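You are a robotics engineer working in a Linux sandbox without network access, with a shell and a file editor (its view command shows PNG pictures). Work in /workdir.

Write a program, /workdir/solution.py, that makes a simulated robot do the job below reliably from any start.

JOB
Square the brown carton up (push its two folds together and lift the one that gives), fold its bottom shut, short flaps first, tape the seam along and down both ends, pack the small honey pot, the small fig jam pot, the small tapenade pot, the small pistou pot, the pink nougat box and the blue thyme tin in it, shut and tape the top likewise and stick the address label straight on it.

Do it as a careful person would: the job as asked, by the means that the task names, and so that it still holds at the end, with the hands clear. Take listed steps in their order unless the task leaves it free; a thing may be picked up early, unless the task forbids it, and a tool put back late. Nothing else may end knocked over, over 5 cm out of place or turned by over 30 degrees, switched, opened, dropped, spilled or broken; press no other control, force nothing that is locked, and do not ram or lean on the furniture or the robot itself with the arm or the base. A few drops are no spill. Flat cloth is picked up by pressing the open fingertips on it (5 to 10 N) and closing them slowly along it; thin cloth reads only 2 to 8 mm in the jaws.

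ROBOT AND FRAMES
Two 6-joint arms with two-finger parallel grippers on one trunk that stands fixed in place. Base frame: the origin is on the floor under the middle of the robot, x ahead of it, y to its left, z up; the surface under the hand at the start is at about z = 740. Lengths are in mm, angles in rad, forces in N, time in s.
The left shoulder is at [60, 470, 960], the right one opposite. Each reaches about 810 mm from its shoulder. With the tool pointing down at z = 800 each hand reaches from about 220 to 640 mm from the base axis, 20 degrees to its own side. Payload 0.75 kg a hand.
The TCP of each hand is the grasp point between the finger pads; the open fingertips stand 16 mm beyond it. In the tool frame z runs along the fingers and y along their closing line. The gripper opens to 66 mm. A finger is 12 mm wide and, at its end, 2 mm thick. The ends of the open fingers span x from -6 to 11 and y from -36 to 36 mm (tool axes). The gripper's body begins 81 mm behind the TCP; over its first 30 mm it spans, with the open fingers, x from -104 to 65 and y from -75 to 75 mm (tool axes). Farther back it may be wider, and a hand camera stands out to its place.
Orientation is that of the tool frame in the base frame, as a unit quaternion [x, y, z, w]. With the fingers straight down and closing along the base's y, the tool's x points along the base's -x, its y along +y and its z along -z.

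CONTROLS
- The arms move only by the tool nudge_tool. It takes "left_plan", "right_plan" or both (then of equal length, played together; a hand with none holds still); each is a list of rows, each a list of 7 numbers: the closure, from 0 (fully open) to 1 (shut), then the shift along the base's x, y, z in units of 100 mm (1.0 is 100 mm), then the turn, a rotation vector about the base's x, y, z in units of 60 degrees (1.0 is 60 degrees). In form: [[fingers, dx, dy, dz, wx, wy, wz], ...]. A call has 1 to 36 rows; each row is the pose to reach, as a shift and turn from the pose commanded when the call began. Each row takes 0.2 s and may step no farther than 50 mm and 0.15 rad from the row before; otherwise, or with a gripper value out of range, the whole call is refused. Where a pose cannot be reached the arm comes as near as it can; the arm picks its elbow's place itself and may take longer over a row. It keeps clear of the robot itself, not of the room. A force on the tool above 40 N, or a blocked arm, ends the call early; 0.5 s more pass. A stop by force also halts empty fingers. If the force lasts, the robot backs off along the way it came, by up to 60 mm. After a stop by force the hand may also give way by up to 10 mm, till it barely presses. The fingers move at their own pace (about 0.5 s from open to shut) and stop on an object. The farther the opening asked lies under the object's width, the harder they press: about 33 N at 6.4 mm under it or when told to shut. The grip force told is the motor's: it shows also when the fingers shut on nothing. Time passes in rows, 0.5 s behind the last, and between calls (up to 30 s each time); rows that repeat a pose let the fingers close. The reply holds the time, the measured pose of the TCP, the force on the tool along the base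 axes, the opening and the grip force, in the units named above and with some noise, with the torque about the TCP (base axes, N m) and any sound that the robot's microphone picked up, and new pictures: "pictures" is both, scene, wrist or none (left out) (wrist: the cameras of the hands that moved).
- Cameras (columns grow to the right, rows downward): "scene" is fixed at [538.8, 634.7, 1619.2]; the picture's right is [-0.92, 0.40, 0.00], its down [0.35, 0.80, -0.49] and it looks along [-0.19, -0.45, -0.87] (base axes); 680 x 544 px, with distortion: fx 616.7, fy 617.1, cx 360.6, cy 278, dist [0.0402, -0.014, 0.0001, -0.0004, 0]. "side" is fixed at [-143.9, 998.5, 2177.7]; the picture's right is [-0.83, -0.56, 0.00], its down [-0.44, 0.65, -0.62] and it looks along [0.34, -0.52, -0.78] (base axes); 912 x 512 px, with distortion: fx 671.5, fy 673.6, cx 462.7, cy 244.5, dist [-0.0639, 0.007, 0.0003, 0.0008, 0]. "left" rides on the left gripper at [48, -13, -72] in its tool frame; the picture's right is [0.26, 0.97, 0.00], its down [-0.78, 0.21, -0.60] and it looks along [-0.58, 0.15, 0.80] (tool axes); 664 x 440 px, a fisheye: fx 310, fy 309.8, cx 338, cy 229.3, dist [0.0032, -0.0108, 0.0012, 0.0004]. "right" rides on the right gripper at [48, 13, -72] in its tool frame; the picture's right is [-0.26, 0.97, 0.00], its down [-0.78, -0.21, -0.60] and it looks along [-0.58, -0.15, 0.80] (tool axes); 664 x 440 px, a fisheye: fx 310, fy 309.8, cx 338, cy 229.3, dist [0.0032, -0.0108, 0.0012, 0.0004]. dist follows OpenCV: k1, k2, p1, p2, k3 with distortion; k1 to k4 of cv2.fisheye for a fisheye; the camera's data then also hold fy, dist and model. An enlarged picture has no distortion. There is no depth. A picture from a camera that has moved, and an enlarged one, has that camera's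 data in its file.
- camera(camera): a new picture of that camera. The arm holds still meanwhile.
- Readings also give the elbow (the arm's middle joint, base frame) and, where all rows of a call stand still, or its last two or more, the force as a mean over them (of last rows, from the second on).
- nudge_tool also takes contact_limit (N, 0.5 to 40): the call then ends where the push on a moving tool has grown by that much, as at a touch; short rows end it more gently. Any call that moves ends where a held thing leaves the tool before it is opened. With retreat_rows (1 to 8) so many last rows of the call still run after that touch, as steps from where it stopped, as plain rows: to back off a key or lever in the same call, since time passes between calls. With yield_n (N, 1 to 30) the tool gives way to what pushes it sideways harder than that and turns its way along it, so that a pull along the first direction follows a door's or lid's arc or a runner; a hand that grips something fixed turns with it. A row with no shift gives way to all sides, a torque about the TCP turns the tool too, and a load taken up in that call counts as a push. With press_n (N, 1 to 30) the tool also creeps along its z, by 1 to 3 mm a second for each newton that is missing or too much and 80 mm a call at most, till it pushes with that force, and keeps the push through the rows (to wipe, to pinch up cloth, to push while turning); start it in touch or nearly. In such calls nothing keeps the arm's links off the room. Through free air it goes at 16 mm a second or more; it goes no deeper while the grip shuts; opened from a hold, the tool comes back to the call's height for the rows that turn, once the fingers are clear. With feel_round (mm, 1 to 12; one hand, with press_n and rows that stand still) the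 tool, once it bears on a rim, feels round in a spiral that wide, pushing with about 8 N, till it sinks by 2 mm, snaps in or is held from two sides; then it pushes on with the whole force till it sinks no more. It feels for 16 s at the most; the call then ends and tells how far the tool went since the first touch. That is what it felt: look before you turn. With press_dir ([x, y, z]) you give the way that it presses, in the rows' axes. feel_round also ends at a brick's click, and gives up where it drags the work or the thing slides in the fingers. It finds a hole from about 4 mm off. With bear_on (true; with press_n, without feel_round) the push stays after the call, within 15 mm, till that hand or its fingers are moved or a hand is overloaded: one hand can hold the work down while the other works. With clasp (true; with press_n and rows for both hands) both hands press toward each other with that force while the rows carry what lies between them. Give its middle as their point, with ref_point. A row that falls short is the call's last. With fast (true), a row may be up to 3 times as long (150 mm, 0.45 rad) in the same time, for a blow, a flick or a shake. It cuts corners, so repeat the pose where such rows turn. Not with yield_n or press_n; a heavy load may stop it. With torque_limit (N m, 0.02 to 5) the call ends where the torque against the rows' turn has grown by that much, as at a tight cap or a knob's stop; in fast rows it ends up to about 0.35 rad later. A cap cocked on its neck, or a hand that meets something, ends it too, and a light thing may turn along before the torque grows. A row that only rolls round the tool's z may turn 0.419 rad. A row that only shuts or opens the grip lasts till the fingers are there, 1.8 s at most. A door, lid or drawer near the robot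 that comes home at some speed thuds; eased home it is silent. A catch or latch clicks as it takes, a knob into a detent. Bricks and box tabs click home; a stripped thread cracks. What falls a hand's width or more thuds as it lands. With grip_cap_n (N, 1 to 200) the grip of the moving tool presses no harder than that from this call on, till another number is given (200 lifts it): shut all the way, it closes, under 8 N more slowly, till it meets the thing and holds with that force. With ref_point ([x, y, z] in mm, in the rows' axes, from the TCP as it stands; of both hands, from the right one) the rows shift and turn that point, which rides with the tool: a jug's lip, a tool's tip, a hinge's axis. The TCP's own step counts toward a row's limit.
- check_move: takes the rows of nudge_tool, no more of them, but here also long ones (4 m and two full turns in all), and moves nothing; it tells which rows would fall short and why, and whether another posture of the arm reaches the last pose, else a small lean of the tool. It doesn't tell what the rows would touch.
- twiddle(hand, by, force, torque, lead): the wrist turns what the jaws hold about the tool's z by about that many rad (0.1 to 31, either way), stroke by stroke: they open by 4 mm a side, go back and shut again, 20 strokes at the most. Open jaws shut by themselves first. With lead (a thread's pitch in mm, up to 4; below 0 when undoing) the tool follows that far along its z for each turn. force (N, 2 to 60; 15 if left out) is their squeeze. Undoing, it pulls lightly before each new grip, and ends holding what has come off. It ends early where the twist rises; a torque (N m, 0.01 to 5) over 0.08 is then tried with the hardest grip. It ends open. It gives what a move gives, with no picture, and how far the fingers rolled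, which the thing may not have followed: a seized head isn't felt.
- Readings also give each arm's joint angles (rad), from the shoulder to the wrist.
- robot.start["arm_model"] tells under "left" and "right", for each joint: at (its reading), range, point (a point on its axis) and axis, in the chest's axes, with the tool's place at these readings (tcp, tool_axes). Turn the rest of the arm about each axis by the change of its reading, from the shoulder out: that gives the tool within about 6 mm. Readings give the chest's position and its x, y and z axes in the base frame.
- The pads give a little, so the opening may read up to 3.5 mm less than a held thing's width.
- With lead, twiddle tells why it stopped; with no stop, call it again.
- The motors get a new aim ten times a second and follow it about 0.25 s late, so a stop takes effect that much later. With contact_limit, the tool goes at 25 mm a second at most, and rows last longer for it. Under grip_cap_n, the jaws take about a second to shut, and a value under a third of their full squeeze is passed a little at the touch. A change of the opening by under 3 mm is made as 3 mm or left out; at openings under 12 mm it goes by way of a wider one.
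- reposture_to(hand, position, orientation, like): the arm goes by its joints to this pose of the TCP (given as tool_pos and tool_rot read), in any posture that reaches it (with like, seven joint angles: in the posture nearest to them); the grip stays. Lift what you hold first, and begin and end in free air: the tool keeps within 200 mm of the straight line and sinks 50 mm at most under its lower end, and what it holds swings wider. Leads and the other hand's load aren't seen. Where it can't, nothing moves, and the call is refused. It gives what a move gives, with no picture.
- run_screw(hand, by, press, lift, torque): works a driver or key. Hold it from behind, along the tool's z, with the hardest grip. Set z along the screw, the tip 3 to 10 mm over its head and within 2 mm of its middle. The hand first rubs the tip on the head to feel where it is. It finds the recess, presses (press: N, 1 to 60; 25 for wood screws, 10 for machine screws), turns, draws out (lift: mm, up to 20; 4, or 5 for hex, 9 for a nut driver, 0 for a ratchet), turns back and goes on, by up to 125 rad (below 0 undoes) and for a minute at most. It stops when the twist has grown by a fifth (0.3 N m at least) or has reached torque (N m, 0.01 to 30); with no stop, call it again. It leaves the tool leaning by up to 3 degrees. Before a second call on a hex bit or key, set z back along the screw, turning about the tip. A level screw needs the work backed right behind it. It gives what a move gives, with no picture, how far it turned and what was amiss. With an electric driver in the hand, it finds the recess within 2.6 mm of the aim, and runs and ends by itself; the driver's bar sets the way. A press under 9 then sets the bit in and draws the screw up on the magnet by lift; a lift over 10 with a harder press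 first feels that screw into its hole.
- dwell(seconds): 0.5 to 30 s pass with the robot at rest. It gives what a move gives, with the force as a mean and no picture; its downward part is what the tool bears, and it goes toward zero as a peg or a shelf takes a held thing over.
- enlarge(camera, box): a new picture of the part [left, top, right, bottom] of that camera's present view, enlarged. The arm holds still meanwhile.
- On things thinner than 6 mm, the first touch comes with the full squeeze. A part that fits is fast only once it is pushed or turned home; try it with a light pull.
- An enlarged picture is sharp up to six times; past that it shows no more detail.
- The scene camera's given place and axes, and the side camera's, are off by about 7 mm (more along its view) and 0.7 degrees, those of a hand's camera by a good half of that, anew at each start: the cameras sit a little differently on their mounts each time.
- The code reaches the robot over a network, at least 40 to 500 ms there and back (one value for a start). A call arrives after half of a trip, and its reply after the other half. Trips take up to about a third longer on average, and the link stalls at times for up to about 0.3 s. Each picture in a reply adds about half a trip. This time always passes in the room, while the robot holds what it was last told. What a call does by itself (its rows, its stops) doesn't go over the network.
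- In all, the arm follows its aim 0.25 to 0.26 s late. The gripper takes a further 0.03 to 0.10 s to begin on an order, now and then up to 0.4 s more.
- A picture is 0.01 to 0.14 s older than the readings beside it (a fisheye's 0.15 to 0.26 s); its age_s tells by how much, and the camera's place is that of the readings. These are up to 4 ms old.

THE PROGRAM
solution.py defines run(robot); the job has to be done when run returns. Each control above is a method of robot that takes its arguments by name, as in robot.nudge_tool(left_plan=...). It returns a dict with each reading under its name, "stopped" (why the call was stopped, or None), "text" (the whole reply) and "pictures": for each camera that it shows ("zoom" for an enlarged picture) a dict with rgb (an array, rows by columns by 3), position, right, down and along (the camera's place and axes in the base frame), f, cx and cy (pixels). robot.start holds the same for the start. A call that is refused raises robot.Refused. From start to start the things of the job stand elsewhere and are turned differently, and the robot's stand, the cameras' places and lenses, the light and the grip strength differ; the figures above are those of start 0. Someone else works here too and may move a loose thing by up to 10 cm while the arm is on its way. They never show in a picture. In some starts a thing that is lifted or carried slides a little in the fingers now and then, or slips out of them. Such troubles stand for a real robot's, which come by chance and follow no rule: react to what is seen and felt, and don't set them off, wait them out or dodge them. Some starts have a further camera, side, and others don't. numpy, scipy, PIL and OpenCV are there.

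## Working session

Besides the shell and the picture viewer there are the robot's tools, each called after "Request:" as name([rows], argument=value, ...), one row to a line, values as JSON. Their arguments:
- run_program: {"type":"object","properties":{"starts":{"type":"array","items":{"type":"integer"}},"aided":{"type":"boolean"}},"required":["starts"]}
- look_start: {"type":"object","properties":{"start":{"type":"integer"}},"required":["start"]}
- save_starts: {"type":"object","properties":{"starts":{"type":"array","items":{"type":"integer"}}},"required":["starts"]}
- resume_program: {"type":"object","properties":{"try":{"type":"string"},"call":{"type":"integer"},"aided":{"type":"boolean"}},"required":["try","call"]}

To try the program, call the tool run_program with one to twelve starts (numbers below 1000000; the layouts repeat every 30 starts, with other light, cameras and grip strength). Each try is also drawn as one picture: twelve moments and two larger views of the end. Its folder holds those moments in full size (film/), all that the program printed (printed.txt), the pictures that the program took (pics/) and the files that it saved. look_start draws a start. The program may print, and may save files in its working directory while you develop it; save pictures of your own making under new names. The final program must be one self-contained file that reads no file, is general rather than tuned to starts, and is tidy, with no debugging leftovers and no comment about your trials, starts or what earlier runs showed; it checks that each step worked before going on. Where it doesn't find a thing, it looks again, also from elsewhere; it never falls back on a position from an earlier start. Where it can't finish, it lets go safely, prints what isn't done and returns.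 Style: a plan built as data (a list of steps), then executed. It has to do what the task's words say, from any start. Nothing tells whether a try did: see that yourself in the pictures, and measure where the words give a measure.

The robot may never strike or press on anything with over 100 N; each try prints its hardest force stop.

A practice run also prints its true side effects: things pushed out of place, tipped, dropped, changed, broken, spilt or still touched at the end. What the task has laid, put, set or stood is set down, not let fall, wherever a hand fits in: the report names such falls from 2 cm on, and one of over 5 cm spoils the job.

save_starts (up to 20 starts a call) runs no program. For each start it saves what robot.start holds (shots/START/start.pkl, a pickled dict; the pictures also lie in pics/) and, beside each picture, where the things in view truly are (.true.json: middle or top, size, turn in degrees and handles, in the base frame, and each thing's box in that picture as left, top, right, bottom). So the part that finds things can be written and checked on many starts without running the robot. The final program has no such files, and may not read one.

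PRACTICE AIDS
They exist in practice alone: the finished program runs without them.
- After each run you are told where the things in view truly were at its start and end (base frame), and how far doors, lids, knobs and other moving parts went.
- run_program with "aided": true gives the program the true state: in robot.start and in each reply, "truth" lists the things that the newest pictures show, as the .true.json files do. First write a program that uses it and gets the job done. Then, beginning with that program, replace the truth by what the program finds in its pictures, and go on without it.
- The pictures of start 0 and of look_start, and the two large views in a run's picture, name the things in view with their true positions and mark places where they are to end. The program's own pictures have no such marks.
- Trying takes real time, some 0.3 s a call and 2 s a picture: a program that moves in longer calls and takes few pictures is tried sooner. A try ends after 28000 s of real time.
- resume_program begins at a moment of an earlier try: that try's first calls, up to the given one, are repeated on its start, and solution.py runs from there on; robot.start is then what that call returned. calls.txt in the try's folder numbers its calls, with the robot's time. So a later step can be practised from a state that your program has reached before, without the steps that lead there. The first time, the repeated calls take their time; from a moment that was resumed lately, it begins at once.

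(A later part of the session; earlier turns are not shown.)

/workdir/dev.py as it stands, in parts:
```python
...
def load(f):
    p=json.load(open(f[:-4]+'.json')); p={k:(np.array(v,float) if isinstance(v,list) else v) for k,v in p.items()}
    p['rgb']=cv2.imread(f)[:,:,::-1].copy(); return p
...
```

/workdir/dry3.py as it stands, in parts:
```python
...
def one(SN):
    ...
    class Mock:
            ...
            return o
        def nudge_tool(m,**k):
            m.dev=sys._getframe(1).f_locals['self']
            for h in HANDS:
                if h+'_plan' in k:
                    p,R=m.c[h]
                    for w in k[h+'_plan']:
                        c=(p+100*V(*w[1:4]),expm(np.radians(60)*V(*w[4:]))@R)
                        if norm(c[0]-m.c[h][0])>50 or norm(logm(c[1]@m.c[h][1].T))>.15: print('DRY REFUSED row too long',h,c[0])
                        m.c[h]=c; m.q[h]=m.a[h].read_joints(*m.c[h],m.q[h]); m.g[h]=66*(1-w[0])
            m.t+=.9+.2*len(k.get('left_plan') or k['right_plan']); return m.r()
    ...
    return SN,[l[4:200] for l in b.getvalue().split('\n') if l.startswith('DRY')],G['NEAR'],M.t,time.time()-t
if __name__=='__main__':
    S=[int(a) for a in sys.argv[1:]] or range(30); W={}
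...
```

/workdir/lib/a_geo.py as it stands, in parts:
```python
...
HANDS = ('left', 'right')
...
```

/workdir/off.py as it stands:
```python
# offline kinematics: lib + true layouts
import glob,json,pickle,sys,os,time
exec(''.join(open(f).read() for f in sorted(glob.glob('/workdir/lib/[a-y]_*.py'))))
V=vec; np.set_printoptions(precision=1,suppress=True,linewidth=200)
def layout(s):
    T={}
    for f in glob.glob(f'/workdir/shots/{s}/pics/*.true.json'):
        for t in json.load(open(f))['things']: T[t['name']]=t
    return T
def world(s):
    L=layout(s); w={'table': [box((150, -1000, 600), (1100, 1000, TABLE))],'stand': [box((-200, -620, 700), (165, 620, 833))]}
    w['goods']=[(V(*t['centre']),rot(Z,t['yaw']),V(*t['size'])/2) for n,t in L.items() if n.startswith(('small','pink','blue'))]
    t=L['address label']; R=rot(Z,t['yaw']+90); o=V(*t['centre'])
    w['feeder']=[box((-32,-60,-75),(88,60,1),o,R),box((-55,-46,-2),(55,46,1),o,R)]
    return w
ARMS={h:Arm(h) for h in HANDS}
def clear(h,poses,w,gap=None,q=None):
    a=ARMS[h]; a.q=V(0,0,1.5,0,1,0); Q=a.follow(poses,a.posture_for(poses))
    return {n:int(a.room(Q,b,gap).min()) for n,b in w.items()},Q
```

Request:
run_program(starts=[3,9,10,23,28,5], aided=true)

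```text
start 3: the program ran to its end; ended at 187 s after 97 calls; force stops 0; side effects: none; picture: runs/063_start3/film.png
truly, at the start (base frame, mm): brown carton middle [440.0, 125.0, 742.0], turned -90.0 degrees; small honey pot middle [395.0, 328.0, 769.0], turned -179.0 degrees; brown carton inside top [400.0, 125.0, 838.0], turned -90.0 degrees; small fig jam pot middle [307.0, 326.0, 769.0], turned -179.0 degrees; small tapenade pot middle [393.0, 410.0, 769.0], turned -179.0 degrees; small pistou pot middle [305.0, 408.0, 769.0], turned -179.0 degrees; pink nougat box middle [392.0, 492.0, 762.0], turned -179.0 degrees; blue thyme tin middle [304.0, 490.0, 765.0], turned -179.0 degrees; address label middle [492.0, -265.0, 815.0], turned -90.0 degrees; brown carton back bottom flap middle [346.0, -65.0, 752.0], turned to 0.0 degrees (shut 90.0, open 0.0); brown carton back wall middle [440.0, -65.0, 752.0], turned to 178.0 degrees (shut 90.0, open 0.0); brown carton left bottom flap middle [350.0, 135.0, 749.0], turned to 0.0 degrees (shut 90.0, open 0.0); brown carton front bottom flap middle [346.0, 125.0, 742.0], turned to 0.0 degrees (shut 90.0, open 0.0); brown carton left wall middle [440.0, 135.0, 749.0], turned to 2.0 degrees (shut 90.0, open 0.0); preserves board middle [349.0, 409.0, 744.0], turned -179.0 degrees; brown carton back top flap middle [534.0, -65.0, 752.0], turned to 0.0 degrees (shut 90.0, open 0.0)
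truly, at the end (base frame, mm): brown carton middle [394.0, 192.0, 742.0], turned -89.0 degrees; small honey pot middle [397.0, 342.0, 769.0], turned -178.0 degrees; brown carton inside top [354.0, 191.0, 838.0], turned -89.0 degrees; small fig jam pot middle [310.0, 340.0, 769.0], turned -178.0 degrees; small tapenade pot middle [395.0, 424.0, 769.0], turned -179.0 degrees; small pistou pot middle [307.0, 422.0, 769.0], turned -178.0 degrees; pink nougat box middle [392.0, 506.0, 762.0], turned -178.0 degrees; blue thyme tin middle [304.0, 503.0, 765.0], turned -178.0 degrees; address label middle [492.0, -265.0, 815.0], turned -90.0 degrees; brown carton back wall middle [396.0, 9.0, 799.0], turned to 163.6 degrees (shut 90.0, open 0.0); brown carton back bottom flap middle [302.0, 8.0, 799.0], turned to 0.0 degrees (shut 90.0, open 0.0); brown carton right wall middle [396.0, -5.0, 769.0], turned to 16.4 degrees (shut 90.0, open 0.0); brown carton back top flap middle [490.0, 11.0, 799.0], turned to 0.0 degrees (shut 90.0, open 0.0); label feeder middle [520.0, -265.0, 777.0], turned -90.0 degrees; brown carton right bottom flap middle [306.0, -6.0, 769.0], turned to -0.1 degrees (shut 90.0, open 0.0); brown carton right top flap middle [486.0, -4.0, 768.0], turned to -0.1 degrees (shut 90.0, open 0.0)
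truly, parts that move: brown carton back bottom flap turns from 90 (shut) to 0 (open) degrees: 0 at the start, 0 to 0 on the way, 0 at the end; brown carton back wall turns from 90 (shut) to 0 (open) degrees: 178 at the start, 91.1 to 178 on the way, 163.6 at the end; brown carton left bottom flap turns from 90 (shut) to 0 (open) degrees: 0 at the start, 0 to 0.7 on the way, 0.7 at the end; brown carton front bottom flap turns from 90 (shut) to 0 (open) degrees: 0 at the start, 0 to 0.9 on the way, 0.9 at the end; brown carton left wall turns from 90 (shut) to 0 (open) degrees: 2 at the start, 2 to 88.9 on the way, 16.4 at the end; brown carton back top flap turns from 90 (shut) to 0 (open) degrees: 0 at the start, -0.1 to 0 on the way, 0 at the end; brown carton left top flap turns from 90 (shut) to 0 (open) degrees: 0 at the start, -0.1 to 0 on the way, -0.1 at the end; brown carton right bottom flap turns from 90 (shut) to 0 (open) degrees: -0 at the start, -0.1 to -0 on the way, -0.1 at the end
[0] #0 0s calibrate
  gauge [ 1.8 -3.4 -0.5]
[1] #56 101s survey
[2] #62 107s slide_flat
  flat [442,122,-1] off [0. 0. 0.]
  flat [382,111,-1] off [-3.3  1.2 -0.5]
[3] #77 133s square
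  carton off [15,88,1,74] flaps [1,0,0,0] 
TROUBLE 3 97 the carton does not stay square ['square']

start 9: the program ran to its end; ended at 151 s after 97 calls; force stops 0; side effects: none; picture: runs/063_start9/film.png
truly, at the start (base frame, mm): brown carton middle [367.0, 104.0, 742.0], turned -80.0 degrees; small honey pot middle [414.0, 413.0, 769.0], turned -78.0 degrees; brown carton inside top [328.0, 97.0, 838.0], turned -80.0 degrees; small fig jam pot middle [431.0, 326.0, 769.0], turned -78.0 degrees; small tapenade pot middle [333.0, 396.0, 769.0], turned -78.0 degrees; small pistou pot middle [351.0, 310.0, 769.0], turned -78.0 degrees; pink nougat box middle [253.0, 379.0, 762.0], turned -78.0 degrees; blue thyme tin middle [271.0, 293.0, 765.0], turned -78.0 degrees; address label middle [470.0, -263.0, 815.0], turned -91.0 degrees; brown carton back wall middle [400.0, -83.0, 752.0], turned to 178.0 degrees (shut 90.0, open 0.0); brown carton back bottom flap middle [308.0, -99.0, 752.0], turned to 0.0 degrees (shut 90.0, open 0.0); brown carton left wall middle [365.0, 114.0, 749.0], turned to 2.0 degrees (shut 90.0, open 0.0); brown carton right bottom flap middle [313.0, -109.0, 745.0], turned to -0.0 degrees (shut 90.0, open 0.0); brown carton left bottom flap middle [277.0, 98.0, 749.0], turned to 0.0 degrees (shut 90.0, open 0.0); brown carton front bottom flap middle [275.0, 88.0, 742.0], turned to 0.0 degrees (shut 90.0, open 0.0); brown carton back top flap middle [493.0, -67.0, 752.0], turned to 0.0 degrees (shut 90.0, open 0.0)
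truly, at the end (base frame, mm): brown carton middle [396.0, 100.0, 742.0], turned -93.0 degrees; small honey pot middle [414.0, 413.0, 769.0], turned -78.0 degrees; brown carton inside top [357.0, 102.0, 838.0], turned -93.0 degrees; small fig jam pot middle [431.0, 326.0, 769.0], turned -78.0 degrees; small tapenade pot middle [333.0, 396.0, 769.0], turned -78.0 degrees; small pistou pot middle [351.0, 310.0, 769.0], turned -78.0 degrees; pink nougat box middle [253.0, 379.0, 762.0], turned -78.0 degrees; blue thyme tin middle [271.0, 293.0, 765.0], turned -78.0 degrees; address label middle [470.0, -263.0, 815.0], turned -91.0 degrees; brown carton back wall middle [387.0, -87.0, 779.0], turned to 170.0 degrees (shut 90.0, open 0.0); brown carton back bottom flap middle [293.0, -82.0, 778.0], turned to 0.3 degrees (shut 90.0, open 0.0); brown carton right wall middle [386.0, -99.0, 758.0], turned to 10.0 degrees (shut 90.0, open 0.0); brown carton right bottom flap middle [296.0, -94.0, 758.0], turned to -0.0 degrees (shut 90.0, open 0.0); brown carton back top flap middle [481.0, -91.0, 779.0], turned to 0.2 degrees (shut 90.0, open 0.0); label feeder middle [498.0, -264.0, 777.0], turned -91.0 degrees; brown carton left bottom flap middle [307.0, 117.0, 762.0], turned to 0.1 degrees (shut 90.0, open 0.0)
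truly, parts that move: brown carton back wall turns from 90 (shut) to 0 (open) degrees: 178 at the start, 98.9 to 178 on the way, 170 at the end; brown carton back bottom flap turns from 90 (shut) to 0 (open) degrees: 0 at the start, 0 to 0.3 on the way, 0.3 at the end; brown carton left wall turns from 90 (shut) to 0 (open) degrees: 2 at the start, 2 to 81.1 on the way, 10 at the end; brown carton right bottom flap turns from 90 (shut) to 0 (open) degrees: -0 at the start, -0 to -0 on the way, -0 at the end; brown carton left bottom flap turns from 90 (shut) to 0 (open) degrees: 0 at the start, 0 to 0.1 on the way, 0.1 at the end; brown carton front bottom flap turns from 90 (shut) to 0 (open) degrees: 0 at the start, 0 to 0.2 on the way, 0.2 at the end; brown carton back top flap turns from 90 (shut) to 0 (open) degrees: 0 at the start, 0 to 0.2 on the way, 0.2 at the end; brown carton left top flap turns from 90 (shut) to 0 (open) degrees: 0 at the start, 0 to 0 on the way, 0 at the end
[0] #0 0s calibrate
  gauge [-2.9 -0.6 -0.2]
[1] #56 80s survey
[2] #62 85s slide_flat
  flat [364,103,10] off [0. 0. 0.]
  flat [385,110,-1] off [ 0.1  0.3 -1.2]
[3] #77 104s square
  carton off [3,-4,-2,80] flaps [0,0,0,0] 
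TROUBLE 3 97 the carton does not stay square ['square']

start 10: the program ran to its end; ended at 183 s after 97 calls; force stops 0; side effects: pc board was pushed out of place; picture: runs/063_start10/film.png
truly, at the start (base frame, mm): brown carton middle [381.0, 119.0, 742.0], turned -99.0 degrees; small honey pot middle [317.0, 321.0, 769.0], turned 115.0 degrees; brown carton inside top [342.0, 126.0, 838.0], turned -99.0 degrees; small fig jam pot middle [280.0, 401.0, 769.0], turned 115.0 degrees; small tapenade pot middle [391.0, 356.0, 769.0], turned 115.0 degrees; small pistou pot middle [354.0, 436.0, 769.0], turned 115.0 degrees; pink nougat box middle [466.0, 391.0, 762.0], turned 115.0 degrees; blue thyme tin middle [428.0, 470.0, 765.0], turned 115.0 degrees; address label middle [440.0, -253.0, 815.0], turned -88.0 degrees; brown carton back bottom flap middle [257.0, -53.0, 752.0], turned to 0.0 degrees (shut 90.0, open 0.0); brown carton left bottom flap middle [294.0, 144.0, 749.0], turned to 0.0 degrees (shut 90.0, open 0.0); brown carton front bottom flap middle [289.0, 135.0, 742.0], turned to 0.0 degrees (shut 90.0, open 0.0); brown carton back wall middle [350.0, -68.0, 752.0], turned to 178.0 degrees (shut 90.0, open 0.0); preserves board middle [373.0, 396.0, 744.0], turned 115.0 degrees; brown carton left wall middle [383.0, 129.0, 749.0], turned to 2.0 degrees (shut 90.0, open 0.0); brown carton back top flap middle [443.0, -83.0, 752.0], turned to 0.0 degrees (shut 90.0, open 0.0)
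truly, at the end (base frame, mm): small honey pot middle [301.0, 415.0, 769.0], turned 96.0 degrees; brown carton inside top [347.0, 266.0, 838.0], turned -85.0 degrees; small fig jam pot middle [292.0, 503.0, 769.0], turned 96.0 degrees; small tapenade pot middle [383.0, 423.0, 769.0], turned 95.0 degrees; small pistou pot middle [374.0, 511.0, 769.0], turned 95.0 degrees; pink nougat box middle [464.0, 430.0, 762.0], turned 95.0 degrees; blue thyme tin middle [456.0, 518.0, 765.0], turned 95.0 degrees; address label middle [443.0, -258.0, 815.0], turned -82.0 degrees; label feeder middle [468.0, -252.0, 777.0], turned -88.0 degrees; red tape gun middle [374.0, -403.0, 769.0], turned -4.0 degrees; brown carton right bottom flap middle [314.0, 62.0, 745.0], turned to 0.5 degrees (shut 90.0, open 0.0); brown carton back bottom flap middle [309.0, 72.0, 752.0], turned to -0.3 degrees (shut 90.0, open 0.0); brown carton right wall middle [404.0, 70.0, 745.0], turned to 2.0 degrees (shut 90.0, open 0.0); brown carton back wall middle [403.0, 80.0, 752.0], turned to 178.0 degrees (shut 90.0, open 0.0); brown carton left bottom flap middle [296.0, 272.0, 749.0], turned to -0.5 degrees (shut 90.0, open 0.0); brown carton front bottom flap middle [293.0, 261.0, 742.0], turned to 0.5 degrees (shut 90.0, open 0.0)
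truly, parts that move: brown carton back bottom flap turns from 90 (shut) to 0 (open) degrees: 0 at the start, -0.3 to 0 on the way, -0.3 at the end; brown carton left bottom flap turns from 90 (shut) to 0 (open) degrees: 0 at the start, -0.5 to 1.1 on the way, -0.5 at the end; brown carton front bottom flap turns from 90 (shut) to 0 (open) degrees: 0 at the start, -0.9 to 0.5 on the way, 0.5 at the end; brown carton back wall turns from 90 (shut) to 0 (open) degrees: 178 at the start, 174.7 to 178 on the way, 178 at the end; brown carton left wall turns from 90 (shut) to 0 (open) degrees: 2 at the start, 2 to 5.3 on the way, 2 at the end; brown carton back top flap turns from 90 (shut) to 0 (open) degrees: 0 at the start, 0 to 0 on the way, 0 at the end; brown carton right top flap turns from 90 (shut) to 0 (open) degrees: -0 at the start, -0.1 to -0 on the way, -0.1 at the end; brown carton left top flap turns from 90 (shut) to 0 (open) degrees: 0 at the start, 0 to 0.3 on the way, 0.3 at the end
[0] #0 0s calibrate
  gauge [-7.8  1.9 -0.3]
[1] #56 99s survey
[2] #62 105s slide_flat
  flat [373,121,-9] off [0. 0. 0.]
  flat [381,132,0] off [-3.8  1.9 -0.3]
[3] #77 129s square
  carton off [6,166,5,88] flaps [0,0,0,0] 
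TROUBLE 3 97 the carton does not stay square ['square']

start 23: the program ran to its end; ended at 170 s after 97 calls; force stops 0; side effects: none; picture: runs/063_start23/film.png
truly, at the start (base frame, mm): brown carton middle [440.0, 125.0, 742.0], turned -90.0 degrees; small honey pot middle [445.0, 290.0, 769.0], turned -177.0 degrees; brown carton inside top [400.0, 125.0, 838.0], turned -90.0 degrees; small fig jam pot middle [358.0, 286.0, 769.0], turned -177.0 degrees; small tapenade pot middle [441.0, 372.0, 769.0], turned -177.0 degrees; small pistou pot middle [353.0, 367.0, 769.0], turned -177.0 degrees; pink nougat box middle [437.0, 454.0, 762.0], turned -177.0 degrees; blue thyme tin middle [349.0, 449.0, 765.0], turned -177.0 degrees; address label middle [492.0, -265.0, 815.0], turned -90.0 degrees; brown carton back bottom flap middle [346.0, -65.0, 752.0], turned to 0.0 degrees (shut 90.0, open 0.0); brown carton right bottom flap middle [350.0, -75.0, 745.0], turned to -0.0 degrees (shut 90.0, open 0.0); brown carton left bottom flap middle [350.0, 135.0, 749.0], turned to 0.0 degrees (shut 90.0, open 0.0); brown carton front bottom flap middle [346.0, 125.0, 742.0], turned to 0.0 degrees (shut 90.0, open 0.0); brown carton back wall middle [440.0, -65.0, 752.0], turned to 178.0 degrees (shut 90.0, open 0.0); preserves board middle [397.0, 370.0, 744.0], turned -177.0 degrees; brown carton right wall middle [440.0, -75.0, 745.0], turned to 2.0 degrees (shut 90.0, open 0.0)
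truly, at the end (base frame, mm): brown carton middle [396.0, 87.0, 742.0], turned -91.0 degrees; small honey pot middle [445.0, 290.0, 769.0], turned -177.0 degrees; brown carton inside top [357.0, 88.0, 838.0], turned -91.0 degrees; small fig jam pot middle [358.0, 286.0, 769.0], turned -177.0 degrees; small tapenade pot middle [441.0, 372.0, 769.0], turned -177.0 degrees; small pistou pot middle [353.0, 368.0, 769.0], turned -177.0 degrees; pink nougat box middle [437.0, 454.0, 762.0], turned -177.0 degrees; blue thyme tin middle [349.0, 449.0, 765.0], turned -177.0 degrees; address label middle [492.0, -265.0, 815.0], turned -90.0 degrees; brown carton back wall middle [392.0, -100.0, 776.0], turned to 170.7 degrees (shut 90.0, open 0.0); brown carton back bottom flap middle [299.0, -98.0, 776.0], turned to 0.3 degrees (shut 90.0, open 0.0); brown carton right wall middle [392.0, -112.0, 757.0], turned to 9.3 degrees (shut 90.0, open 0.0); brown carton back top flap middle [486.0, -102.0, 776.0], turned to 0.2 degrees (shut 90.0, open 0.0); brown carton right bottom flap middle [302.0, -110.0, 757.0], turned to -0.0 degrees (shut 90.0, open 0.0); brown carton right top flap middle [482.0, -113.0, 757.0], turned to 0.0 degrees (shut 90.0, open 0.0); label feeder middle [520.0, -265.0, 777.0], turned -90.0 degrees
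truly, parts that move: brown carton back bottom flap turns from 90 (shut) to 0 (open) degrees: 0 at the start, 0 to 0.3 on the way, 0.3 at the end; brown carton right bottom flap turns from 90 (shut) to 0 (open) degrees: -0 at the start, -0 to -0 on the way, -0 at the end; brown carton left bottom flap turns from 90 (shut) to 0 (open) degrees: 0 at the start, 0 to 0.1 on the way, 0.1 at the end; brown carton front bottom flap turns from 90 (shut) to 0 (open) degrees: 0 at the start, 0 to 0 on the way, 0 at the end; brown carton back wall turns from 90 (shut) to 0 (open) degrees: 178 at the start, 100.3 to 178 on the way, 170.7 at the end; brown carton right wall turns from 90 (shut) to 0 (open) degrees: 2 at the start, 2 to 79.7 on the way, 9.3 at the end; brown carton back top flap turns from 90 (shut) to 0 (open) degrees: 0 at the start, 0 to 0.2 on the way, 0.2 at the end; brown carton right top flap turns from 90 (shut) to 0 (open) degrees: -0 at the start, -0 to -0 on the way, 0 at the end
[0] #0 0s calibrate
  gauge [-3.5  1.2  0.1]
[1] #56 91s survey
[2] #62 97s slide_flat
  flat [437,126,0] off [0. 0. 0.]
  flat [383,101,-1] off [-2.4  1.2 -0.9]
[3] #77 119s square
  carton off [8,-15,0,81] flaps [0,0,0,0] 
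TROUBLE 3 97 the carton does not stay square ['square']

start 28: the program ran to its end; ended at 430 s after 218 calls; force stops 0; side effects: none; picture: runs/063_start28/film.png
truly, at the start (base frame, mm): brown carton middle [350.0, 33.0, 742.0], turned -63.0 degrees; small honey pot middle [415.0, 289.0, 769.0], turned 150.0 degrees; brown carton inside top [314.0, 16.0, 838.0], turned -63.0 degrees; small fig jam pot middle [339.0, 333.0, 769.0], turned 150.0 degrees; small tapenade pot middle [456.0, 360.0, 769.0], turned 150.0 degrees; small pistou pot middle [380.0, 404.0, 769.0], turned 150.0 degrees; pink nougat box middle [497.0, 431.0, 762.0], turned 150.0 degrees; blue thyme tin middle [421.0, 475.0, 765.0], turned 150.0 degrees; address label middle [467.0, -308.0, 815.0], turned -83.0 degrees; brown carton left wall middle [345.0, 42.0, 749.0], turned to 2.0 degrees (shut 90.0, open 0.0); brown carton left bottom flap middle [265.0, 2.0, 749.0], turned to 0.0 degrees (shut 90.0, open 0.0); brown carton front bottom flap middle [266.0, -9.0, 742.0], turned to 0.0 degrees (shut 90.0, open 0.0); brown carton left top flap middle [426.0, 83.0, 749.0], turned to 0.0 degrees (shut 90.0, open 0.0); brown carton front top flap middle [434.0, 75.0, 742.0], turned to 0.0 degrees (shut 90.0, open 0.0); brown carton back wall middle [435.0, -137.0, 752.0], turned to 178.0 degrees (shut 90.0, open 0.0); brown carton back bottom flap middle [351.0, -179.0, 752.0], turned to 0.0 degrees (shut 90.0, open 0.0)
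truly, at the end (base frame, mm): brown carton middle [321.0, 221.0, 881.0], turned 179.0 degrees; small honey pot middle [415.0, 289.0, 769.0], turned 150.0 degrees; brown carton inside top [319.0, 124.0, 921.0], turned 179.0 degrees; small fig jam pot middle [339.0, 333.0, 769.0], turned 150.0 degrees; small tapenade pot middle [456.0, 360.0, 769.0], turned 150.0 degrees; small pistou pot middle [380.0, 404.0, 769.0], turned 150.0 degrees; pink nougat box middle [497.0, 431.0, 762.0], turned 150.0 degrees; blue thyme tin middle [421.0, 475.0, 765.0], turned 150.0 degrees; address label middle [467.0, -308.0, 815.0], turned -83.0 degrees; red tape gun middle [383.0, -455.0, 769.0], turned -2.0 degrees; brown carton back bottom flap middle [313.0, 66.0, 956.0], turned to 53.0 degrees (shut 90.0, open 0.0); brown carton right bottom flap middle [258.0, 124.0, 924.0], turned to 88.7 degrees (shut 90.0, open 0.0); brown carton right wall middle [210.0, 126.0, 881.0], turned to 88.7 degrees (shut 90.0, open 0.0); brown carton front bottom flap middle [320.0, 182.0, 956.0], turned to 53.1 degrees (shut 90.0, open 0.0); brown carton back wall middle [312.0, 27.0, 881.0], turned to 91.3 degrees (shut 90.0, open 0.0); brown carton left bottom flap middle [375.0, 123.0, 924.0], turned to 88.7 degrees (shut 90.0, open 0.0)
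truly, parts that move: brown carton left wall turns from 90 (shut) to 0 (open) degrees: 2 at the start, 2 to 135 on the way, 88.7 at the end; brown carton left bottom flap turns from 90 (shut) to 0 (open) degrees: 0 at the start, 0 to 124.4 on the way, 88.7 at the end; brown carton front bottom flap turns from 90 (shut) to 0 (open) degrees: 0 at the start, -1.3 to 90.4 on the way, 53.1 at the end; brown carton left top flap turns from 90 (shut) to 0 (open) degrees: 0 at the start, 0 to 0 on the way, -0 at the end; brown carton front top flap turns from 90 (shut) to 0 (open) degrees: 0 at the start, 0 to 0.2 on the way, 0.2 at the end; brown carton back wall turns from 90 (shut) to 0 (open) degrees: 178 at the start, 45 to 178 on the way, 91.3 at the end; brown carton back bottom flap turns from 90 (shut) to 0 (open) degrees: 0 at the start, 0 to 90.3 on the way, 53 at the end; brown carton right bottom flap turns from 90 (shut) to 0 (open) degrees: -0 at the start, -0.1 to 123.8 on the way, 88.7 at the end
[0] #0 0s calibrate
  gauge [ 2.1  2.  -0.1]
[1] #57 89s survey
[2] #63 94s slide_flat
  flat [352,35,27] off [0. 0. 0.]
  flat [386,86,0] off [ 1.2 -4.1 -0.1]
[3] #78 116s square
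  carton off [3,-10,-1,10] flaps [0,0,0,0] 
[4] #98 165s tip
  carton off [-1,1,-2,-2] flaps [0,0,1,0] 
[5] #115 196s fold_short
  carton off [-2,1,0,-1] flaps [66,65,1,0] 
[6] #128 223s swing
  carton off [-7,-4,0,2] flaps [66,65,0,0] 
[7] #139 242s fold_long
  carton off [-6,17,1,1] flaps [90,90,87,90] 
[8] #172 321s take_gun
  gun off [0,0,0] 0
[9] #183 341s tape
  heard  [89,89,53,53]
[10] #212 410s put_gun
[end] #218 430s

start 5: the program ran to its end; ended at 131 s after 87 calls; force stops 1, the hardest at 40 N; side effects: pc carton is still touched; pc carton right is still touched; pc carton back is still touched; pc carton left is still touched; picture: runs/063_start5/film.png
truly, at the start (base frame, mm): brown carton middle [437.0, 124.0, 742.0], turned -67.0 degrees; small honey pot middle [541.0, 444.0, 769.0], turned -106.0 degrees; brown carton inside top [401.0, 108.0, 838.0], turned -67.0 degrees; small fig jam pot middle [517.0, 359.0, 769.0], turned -106.0 degrees; small tapenade pot middle [462.0, 466.0, 769.0], turned -106.0 degrees; small pistou pot middle [438.0, 381.0, 769.0], turned -106.0 degrees; pink nougat box middle [383.0, 488.0, 762.0], turned -106.0 degrees; blue thyme tin middle [359.0, 404.0, 765.0], turned -106.0 degrees; address label middle [542.0, -265.0, 815.0], turned -90.0 degrees; brown carton left bottom flap middle [351.0, 98.0, 749.0], turned to 0.0 degrees (shut 90.0, open 0.0); brown carton front bottom flap middle [351.0, 87.0, 742.0], turned to 0.0 degrees (shut 90.0, open 0.0); brown carton back bottom flap middle [426.0, -88.0, 752.0], turned to 0.0 degrees (shut 90.0, open 0.0); brown carton left wall middle [433.0, 133.0, 749.0], turned to 2.0 degrees (shut 90.0, open 0.0); brown carton right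 bottom flap middle [433.0, -95.0, 745.0], turned to -0.0 degrees (shut 90.0, open 0.0); preserves board middle [450.0, 424.0, 744.0], turned -106.0 degrees; brown carton back wall middle [512.0, -51.0, 752.0], turned to 178.0 degrees (shut 90.0, open 0.0)
truly, at the end (base frame, mm): brown carton middle [424.0, 94.0, 745.0], turned -90.0 degrees; small honey pot middle [541.0, 444.0, 769.0], turned -106.0 degrees; brown carton inside top [384.0, 96.0, 842.0], turned -90.0 degrees; small fig jam pot middle [517.0, 359.0, 769.0], turned -106.0 degrees; small tapenade pot middle [462.0, 466.0, 769.0], turned -106.0 degrees; small pistou pot middle [438.0, 381.0, 769.0], turned -106.0 degrees; pink nougat box middle [383.0, 488.0, 762.0], turned -106.0 degrees; blue thyme tin middle [359.0, 404.0, 765.0], turned -106.0 degrees; address label middle [542.0, -265.0, 815.0], turned -90.0 degrees; brown carton back wall middle [424.0, -68.0, 849.0], turned to 149.4 degrees (shut 90.0, open 0.0); brown carton left wall middle [424.0, 119.0, 797.0], turned to 30.6 degrees (shut 90.0, open 0.0); brown carton right wall middle [424.0, -93.0, 798.0], turned to 30.6 degrees (shut 90.0, open 0.0); brown carton left bottom flap middle [334.0, 119.0, 797.0], turned to 0.0 degrees (shut 90.0, open 0.0); brown carton back bottom flap middle [330.0, -68.0, 849.0], turned to 0.0 degrees (shut 90.0, open 0.0); brown carton right bottom flap middle [334.0, -93.0, 798.0], turned to -0.0 degrees (shut 90.0, open 0.0); brown carton front bottom flap middle [330.0, 94.0, 746.0], turned to 0.5 degrees (shut 90.0, open 0.0)
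truly, parts that move: brown carton left bottom flap turns from 90 (shut) to 0 (open) degrees: 0 at the start, 0 to 0 on the way, 0 at the end; brown carton front bottom flap turns from 90 (shut) to 0 (open) degrees: 0 at the start, 0 to 0.5 on the way, 0.5 at the end; brown carton back bottom flap turns from 90 (shut) to 0 (open) degrees: 0 at the start, 0 to 0 on the way, 0 at the end; brown carton left wall turns from 90 (shut) to 0 (open) degrees: 2 at the start, 2 to 31.1 on the way, 30.6 at the end; brown carton right bottom flap turns from 90 (shut) to 0 (open) degrees: -0 at the start, -0 to -0 on the way, -0 at the end; brown carton back wall turns from 90 (shut) to 0 (open) degrees: 178 at the start, 148.9 to 178 on the way, 149.4 at the end; brown carton back top flap turns from 90 (shut) to 0 (open) degrees: 0 at the start, 0 to 0 on the way, 0 at the end; brown carton left top flap turns from 90 (shut) to 0 (open) degrees: 0 at the start, 0 to 0 on the way, 0 at the end
[0] #0 0s calibrate
  gauge [0.2 0.4 0.3]
[1] #56 84s survey
[2] #62 88s slide_flat
  flat [437,124,23] off [0. 0. 0.]
  flat [404,121,1] off [-0.8  1.2  1.3]
[3] #77 111s square
   #87 STOPPED stopped in row 12 (left hand): the force on the tool passed its limit at 40 N (the readings are from after the
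TROUBLE 3 87 a move was stopped: stopped in row 12 (left hand): the force on the tool passed its limit at 40 N (the readings are from after the stop); the commanded pose is now the measured one ['square', 'go']
```

```bash
cd /workdir && cat > tr.py <<'E'
# tr.py RUN START first last : per-call trace
from off import *
def I(a): return str(np.round(np.array(a, float)).astype(int).tolist()).replace(' ', '')
def trace(run,s): return pickle.load(open('runs/%03d_start%d/trace.pkl'%(run,s),'rb'))
def show(run,s,a,b,extra=None):
    for c in trace(run,s):
        if a<=c['n']<=b and c['name']=='nudge_tool':
            T=c['truth']; k=T.get('brown carton',{}); w=[T[n]['now'] for n in('brown carton left wall','brown carton right wall') if n in T]+[180-T[n]['now'] for n in('brown carton back wall',) if n in T]
            fl=' '.join(sorted(n.split()[3][0].upper()+n.split()[2][0]+'=%.0f'%t['now'] for n,t in T.items() if 'flap' in n and abs(t['now'])>1.5))
            print(c['n'],*[I(c['lag'][h]) for h in HANDS],I(k.get('centre',[])),k.get('yaw'),k.get('tilt'),'w%.0f'%w[0] if w else '',fl,*[e[:40] for e in c['extra']],extra(c) if extra else '')
if __name__=='__main__':
    for s in sys.argv[2].split(','): print('start',s); show(int(sys.argv[1]),int(s),int(sys.argv[3]),int(sys.argv[4]))
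E
python3 - <<'E'
from tr import *
def ex(c):
    l=c['pose']['left']; r=c['pose']['right']; return 'L'+I((l[0]+l[1]@V(9,0,16)-740*Z)[1:])+' R'+I((r[0]+r[1]@V(0,-33,16)-740*Z)[1:])
for s in (3,9,10,23,28,5): print('start',s); show(63,s,83+(s==28),92+(s==28),ex)
E
```

```text
start 3
83 [10,22,1] [5,-20,-6] [387,115,742] -91.0 0 w2  L[216,4] R[-182,5]
84 [11,21,1] [6,-21,-11] [388,114,745] -91.0 1 w2  L[215,4] R[-183,17]
85 [11,16,1] [11,-18,-7] [389,116,750] -90.0 4 w2  L[217,5] R[-181,33]
86 [12,18,1] [9,-12,-5] [390,111,756] -90.0 7 w2  L[211,5] R[-184,56]
87 [20,29,1] [18,-20,2] [399,89,742] -90.0 0 w38  L[191,5] R[-172,115]
88 [3,8,-2] [3,0,1] [388,20,744] -91.0 1 w84  L[125,14] R[-106,173]
89 [-1,-1,-1] [3,1,2] [387,101,755] -90.0 7 w49  L[309,230] R[-106,173]
90 [0,-1,2] [13,12,74] [397,191,742] -88.0 0 w89  L[309,232] R[77,161]
91 [1,-1,4] [2,26,6] [394,192,742] -89.0 0 w16  L[309,234] R[-135,189]
92 [1,-1,4] [2,1,-1] [394,192,742] -89.0 0 w16  L[309,234] R[-159,182]
start 9
83 [11,22,1] [2,-19,-5] [394,112,742] -92.0 0 w2  L[215,4] R[-182,5]
84 [12,21,1] [5,-21,-9] [395,111,742] -92.0 0 w6  L[215,4] R[-183,19]
85 [10,15,1] [8,-16,-6] [396,113,742] -91.0 0 w11  L[216,5] R[-179,34]
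86 [12,17,1] [5,-10,-4] [396,106,744] -92.0 1 w15  L[209,5] R[-182,57]
87 [21,30,1] [15,-19,2] [405,87,743] -92.0 0 w37  L[191,5] R[-171,115]
88 [16,22,-6] [14,-3,18] [402,35,746] -91.0 2 w81  L[140,10] R[-109,189]
89 [1,0,0] [3,3,5] [396,100,742] -93.0 0 w10  L[310,230] R[-103,176]
90 [0,1,2] [-1,-2,1] [396,100,742] -93.0 0 w10  L[312,232] R[59,90]
91 [2,1,3] [0,26,8] [396,100,742] -93.0 0 w10  L[312,233] R[-134,191]
92 [2,1,3] [0,1,1] [396,100,742] -93.0 0 w10  L[311,233] R[-159,184]
start 10
83 [10,20,2] [8,-20,-9] [396,131,742] -91.0 0 w2  L[235,5] R[-162,2]
84 [11,19,1] [11,-22,-10] [397,130,746] -91.0 2 w2  L[234,4] R[-163,17]
85 [3,5,2] [5,-4,-3] [391,123,753] -90.0 6 w5  L[227,6] R[-146,37]
86 [0,1,1] [3,-4,-5] [388,107,758] -90.0 9 w5  L[212,5] R[-158,56]
87 [1,1,1] [5,-5,-4] [389,74,778] -89.0 20 w5  L[174,5] R[-146,109]
88 [5,9,0] [22,-18,2] [409,48,799] -89.0 33 w4  L[126,16] R[-125,173]
89 [0,2,0] [4,-1,-2] [407,67,798] -92.0 33 w4  L[312,230] R[-108,169]
90 [1,2,3] [16,0,18] [394,281,787] -85.0 26 w2  L[312,233] R[62,107]
91 [2,2,4] [6,25,4] [387,269,742] -85.0 0 w2  L[312,234] R[-135,187]
92 [2,2,4] [4,-1,-2] [387,269,742] -85.0 0 w2  L[312,234] R[-161,181]
start 23
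83 [8,21,1] [3,-20,-3] [392,100,742] -92.0 0 w2  L[205,4] R[-192,8]
84 [9,20,1] [7,-21,-7] [394,99,742] -91.0 0 w6  L[205,4] R[-192,20]
85 [10,15,1] [9,-16,-5] [395,101,742] -91.0 0 w10  L[206,5] R[-189,35]
86 [11,17,0] [5,-10,-4] [395,97,747] -91.0 2 w11  L[202,4] R[-190,57]
87 [18,29,0] [15,-19,2] [403,80,742] -91.0 0 w37  L[186,4] R[-176,115]
88 [13,22,-6] [14,-7,17] [401,32,746] -90.0 2 w80  L[139,10] R[-113,188]
89 [-2,0,-2] [4,0,5] [396,87,742] -91.0 0 w9  L[310,228] R[-106,177]
90 [-1,1,0] [-1,-1,0] [396,87,742] -91.0 0 w9  L[311,230] R[60,89]
91 [0,1,2] [1,26,8] [396,87,742] -91.0 0 w9  L[311,232] R[-134,191]
92 [0,1,2] [0,2,1] [396,87,742] -91.0 0 w9  L[311,232] R[-158,184]
start 28
84 [10,21,1] [3,-21,-2] [390,85,742] -91.0 0 w2  L[190,4] R[-209,8]
85 [12,20,1] [4,-23,-9] [392,84,742] -91.0 0 w5  L[189,4] R[-210,19]
86 [12,15,1] [7,-18,-7] [393,85,742] -91.0 0 w10  L[191,5] R[-207,34]
87 [13,16,1] [5,-12,-5] [392,82,743] -91.0 1 w15  L[188,5] R[-205,56]
88 [21,29,1] [15,-21,3] [401,72,743] -91.0 0 w37  L[178,5] R[-186,116]
89 [13,20,-7] [11,0,21] [397,30,746] -89.0 2 w83  L[137,9] R[-105,192]
90 [1,-2,1] [10,2,19] [394,39,742] -88.0 0 w79  L[308,231] R[-104,190]
91 [2,-1,2] [13,4,52] [401,37,742] -91.0 0 w135  L[309,233] R[67,140]
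92 [3,-1,4] [-1,27,7] [387,15,742] -91.0 0 w80  L[309,234] R[-133,190]
93 [3,-1,4] [-1,1,-1] [387,15,742] -91.0 0 w79  L[309,234] R[-159,182]
start 5
83 [10,22,2] [6,-21,-5] [412,121,742] -90.0 0 w2  L[225,4] R[-174,5]
84 [11,21,2] [8,-22,-10] [413,120,745] -90.0 2 w2  L[224,5] R[-174,18]
85 [11,14,1] [13,-20,-7] [415,120,749] -89.0 4 w2  L[224,5] R[-174,33]
86 [13,19,1] [9,-12,-4] [414,116,756] -90.0 7 w2  L[220,5] R[-176,57]
87 [21,32,1] [20,-25,-4] [424,93,745] -90.0 1 w31  L[198,5] R[-173,109]
```

```bash
cd /workdir && python3 - <<'E'
from tr import *
def ex(c): return 'F'+I(c['force']['left'])+I(c['force']['right'])+' g%.0f'%c['gap']['right']
show(63,5,83,87,ex); show(63,28,140,212,ex)
E
python3 - <<'E'
import cv2
im=cv2.imread('/workdir/runs/063_start28/film.png'); print(im.shape)
E
ls runs/063_start28/film
```

```text
83 [10,22,2] [6,-21,-5] [412,121,742] -90.0 0 w2  F[-12,22,17][-10,-20,8] g66
84 [11,21,2] [8,-22,-10] [413,120,745] -90.0 2 w2  F[-8,20,15][-1,-12,-6] g66
85 [11,14,1] [13,-20,-7] [415,120,749] -89.0 4 w2  F[7,5,-1][0,-10,3] g66
86 [13,19,1] [9,-12,-4] [414,116,756] -90.0 7 w2  F[-5,16,10][5,-4,-6] g66
87 [21,32,1] [20,-25,-4] [424,93,745] -90.0 1 w31  F[2,0,0][1,-1,3] g66
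140 [-1,-2,-6] [1,0,4] [396,43,881] -180.0 90 w88 Bl=66 Br=65 F[0,-2,-2][0,1,-1] g66
142 [-1,-2,-5] [-2,-1,1] [396,43,881] -180.0 90 w88 Bl=66 Br=65 F[0,-3,-2][-9,-10,-4] g66
143 [0,-2,-5] [2,0,5] [396,43,881] -180.0 90 w88 Bl=92 Br=92 F[0,-2,-1][1,0,6] g66
144 [-1,-2,-4] [2,0,5] [396,43,881] -180.0 90 w88 Bl=92 Br=93 F[2,-4,1][1,1,6] g66
147 [1,2,-1] [2,0,4] [396,43,881] -180.0 90 w88 Bl=93 Br=93 F[-2,6,2][1,-1,5] g66
148 [2,0,-1] [2,0,3] [396,43,881] -180.0 90 w88 Bl=93 Br=94 F[0,4,1][1,0,4] g66
149 [2,0,4] [2,0,3] [396,43,881] -180.0 90 w88 Bf=79 Bl=94 Br=94 F[0,13,4][0,-1,4] g66
150 [0,0,0] [1,0,2] [394,43,881] -180.0 90 w88 Bf=42 Bl=94 Br=94 F[1,-11,0][0,-1,5] g66
151 [0,1,1] [1,0,2] [394,43,881] -180.0 90 w88 Bf=39 Bl=94 Br=94 F[1,-12,-3][-1,-1,5] g66
152 [-3,-1,0] [1,0,2] [394,43,881] -180.0 90 w88 Bf=39 Bl=94 Br=94 F[0,10,1][0,-1,4] g66
153 [-3,-1,0] [1,0,2] [394,43,881] -180.0 90 w88 Bf=39 Bl=94 Br=94 F[0,10,0][0,0,4] g66
157 [2,1,1] [1,0,1] [395,41,881] -180.0 90 w88 Bf=90 Bl=96 Br=96 F[1,0,8][0,-1,4] g66
158 [2,1,1] [1,0,0] [395,41,881] -180.0 90 w88 Bf=90 Bl=90 Br=90 F[1,0,8][10,9,3] g66
159 [2,1,1] [1,0,0] [395,41,881] -180.0 90 w88 Bf=90 Bl=90 Br=90 F[0,-1,8][7,6,1] g33
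162 [1,0,1] [-1,-2,-1] [395,41,881] -180.0 90 w88 Bf=90 Bl=90 Br=90 F[1,1,7][-1,-6,1] g33
163 [1,0,1] [-1,-1,0] [395,44,881] -180.0 90 w88 Bf=90 Bl=90 Br=90 F[0,0,8][-2,-5,2] g3
164 [1,0,1] [-1,1,1] [395,46,881] -180.0 90 w88 Bb=80 Bf=90 Bl=90 Br=90 F[0,0,8][-1,-9,3] g3
165 [2,0,4] [-1,1,1] [395,47,881] -180.0 90 w88 Bb=80 Bf=80 Bl=90 Br=90 F[1,0,5][-1,-5,1] g3
166 [1,-1,4] [-1,3,4] [395,48,881] -180.0 90 w88 Bb=80 Bf=79 Bl=90 Br=90 F[1,0,6][0,0,4] g9
167 [1,-1,4] [0,-2,-1] [395,48,881] -180.0 90 w88 Bb=80 Bf=79 Bl=90 Br=90 F[0,0,6][2,7,-4] g9
168 [1,2,1] [0,-2,-1] [388,60,881] -179.0 90 w88 Bb=90 Bf=87 Bl=90 Br=90 F[3,-2,9][1,8,-4] g9
169 [1,2,1] [0,-3,-1] [388,60,881] -179.0 90 w88 Bb=90 Bf=87 Bl=90 Br=90 F[3,-3,9][2,8,-4] g66
176 [1,3,1] [2,0,3] [388,60,881] -179.0 90 w88 Bb=90 Bf=87 Bl=90 Br=90 F[2,-3,8][1,-1,2] g46
178 [1,3,1] [0,2,-2] [388,59,881] -179.0 90 w88 Bb=90 Bf=87 Bl=90 Br=90 F[2,-2,10][2,-1,4] g46
179 [1,3,1] [-1,1,-3] [388,59,881] -179.0 90 w88 Bb=90 Bf=87 Bl=90 Br=90 F[2,-2,9][4,-1,-2] g46
180 [1,3,1] [-1,0,1] [388,59,881] -179.0 90 w88 Bb=90 Bf=87 Bl=90 Br=90 F[2,-2,9][-2,-1,2] g46
181 [1,3,1] [-1,0,0] [388,59,881] -179.0 90 w88 Bb=90 Bf=87 Bl=90 Br=90 F[2,-3,8][0,0,2] g22
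182 [1,2,1] [-1,0,0] [388,59,881] -179.0 90 w88 Bb=90 Bf=87 Bl=90 Br=90 F[2,-1,9][-5,3,1] g22
183 [1,2,1] [-3,0,2] [388,59,881] -179.0 90 w88 Bb=90 Bf=87 Bl=90 Br=90 F[1,-1,8][0,0,-9] g22
184 [8,3,1] [-3,-1,3] [388,62,881] -179.0 90 w88 Bb=90 Bf=88 Bl=90 Br=90 F[4,-5,15][-1,1,-7] g22
185 [8,3,1] [-3,0,1] [388,62,881] -179.0 90 w88 Bb=90 Bf=88 Bl=90 Br=90 F[3,-4,15][-18,-8,-4] g22
186 [8,3,1] [1,-3,2] [388,63,881] -179.0 90 w88 Bb=90 Bf=88 Bl=90 Br=90 F[3,-4,15][21,8,-7] g22
187 [8,3,1] [-1,-5,3] [388,63,881] -179.0 90 w88 Bb=90 Bf=88 Bl=90 Br=90 F[2,-3,14][21,7,-8] g24
188 [8,3,1] [1,-7,2] [388,63,881] -179.0 90 w88 Bb=90 Bf=88 Bl=90 Br=90 F[2,-3,15][22,7,-7] g24
189 [8,4,1] [3,-9,4] [388,63,881] -179.0 90 w88 Bb=90 Bf=88 Bl=90 Br=90 F[2,-2,15][21,6,-6] g25
190 [8,4,1] [4,-8,0] [388,63,881] -179.0 90 w88 Bb=90 Bf=88 Bl=90 Br=90 heard: rip F[1,-3,16][14,4,-10] g26
191 [8,4,1] [0,-1,2] [388,63,881] -179.0 90 w88 Bb=90 Bf=88 Bl=90 Br=90 F[3,-4,15][18,7,-8] g25
192 [8,4,1] [-1,-4,10] [388,63,881] -179.0 90 w88 Bb=90 Bf=88 Bl=90 Br=90 F[1,-3,16][17,8,-2] g23
193 [8,4,1] [2,-1,-8] [388,63,881] -179.0 90 w88 Bb=90 Bf=88 Bl=90 Br=90 F[2,-2,15][3,0,0] g22
194 [8,4,1] [2,-2,-12] [388,63,881] -179.0 90 w88 Bb=90 Bf=88 Bl=90 Br=90 F[1,-2,15][5,2,-1] g22
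195 [8,4,1] [4,-3,-12] [388,63,881] -179.0 90 w88 Bb=90 Bf=88 Bl=90 Br=90 F[1,-3,16][5,1,0] g22
196 [8,4,1] [15,-11,-17] [388,63,881] -179.0 90 w88 Bb=90 Bf=88 Bl=90 Br=90 F[1,-2,15][19,6,-8] g25
197 [-5,-3,1] [2,0,-17] [353,135,881] 174.0 90 w88 Bb=90 Bf=88 Bl=90 Br=90 heard: snap F[-7,4,15][12,5,-8] g22
198 [-11,-8,1] [32,-19,-13] [345,145,881] 164.0 90 w88 Bb=90 Bf=88 Bl=90 Br=90 F[-5,1,16][19,2,-9] g29
199 [-5,-4,0] [-1,-2,8] [336,150,881] 164.0 90 w88 Bb=90 Bf=87 Bl=90 Br=90 F[1,-2,21][6,5,-5] g23
200 [-4,-3,0] [-5,-1,14] [337,151,881] 164.0 90 w88 Bb=90 Bf=87 Bl=90 Br=90 F[0,-2,22][-6,-5,7] g24
201 [-4,-3,0] [7,-1,9] [337,151,881] 164.0 90 w88 Bb=90 Bf=87 Bl=90 Br=90 F[0,-2,23][-1,0,-6] g23
202 [-4,-3,0] [11,-3,9] [337,151,881] 164.0 90 w88 Bb=90 Bf=87 Bl=90 Br=90 F[-1,-2,23][-3,-4,0] g23
203 [-4,-3,0] [11,-3,7] [337,151,881] 164.0 90 w88 Bb=90 Bf=87 Bl=90 Br=90 F[1,-2,23][-5,-4,0] g22
204 [-4,-3,0] [12,-3,16] [337,151,881] 164.0 90 w88 Bb=90 Bf=87 Bl=90 Br=90 F[0,-1,23][-4,-3,6] g22
205 [-4,-3,0] [19,-9,14] [337,151,881] 164.0 90 w88 Bb=90 Bf=87 Bl=90 Br=90 F[-1,-1,23][-2,-5,4] g23
206 [-4,-3,0] [-4,-3,11] [337,151,881] 164.0 90 w88 Bb=90 Bf=87 Bl=90 Br=90 F[0,-2,21][2,0,-5] g24
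207 [3,1,4] [-5,-3,11] [329,165,881] 166.0 90 w88 Bb=53 Bf=53 Bl=89 Br=89 F[6,-6,-2][1,-1,-5] g22
(1000, 1280, 3)
00_0s.png
01_23s.png
02_45s.png
03_69s.png
04_94s.png
05_119s.png
06_144s.png
07_187s.png
08_235s.png
09_300s.png
10_357s.png
11_430s.png
```

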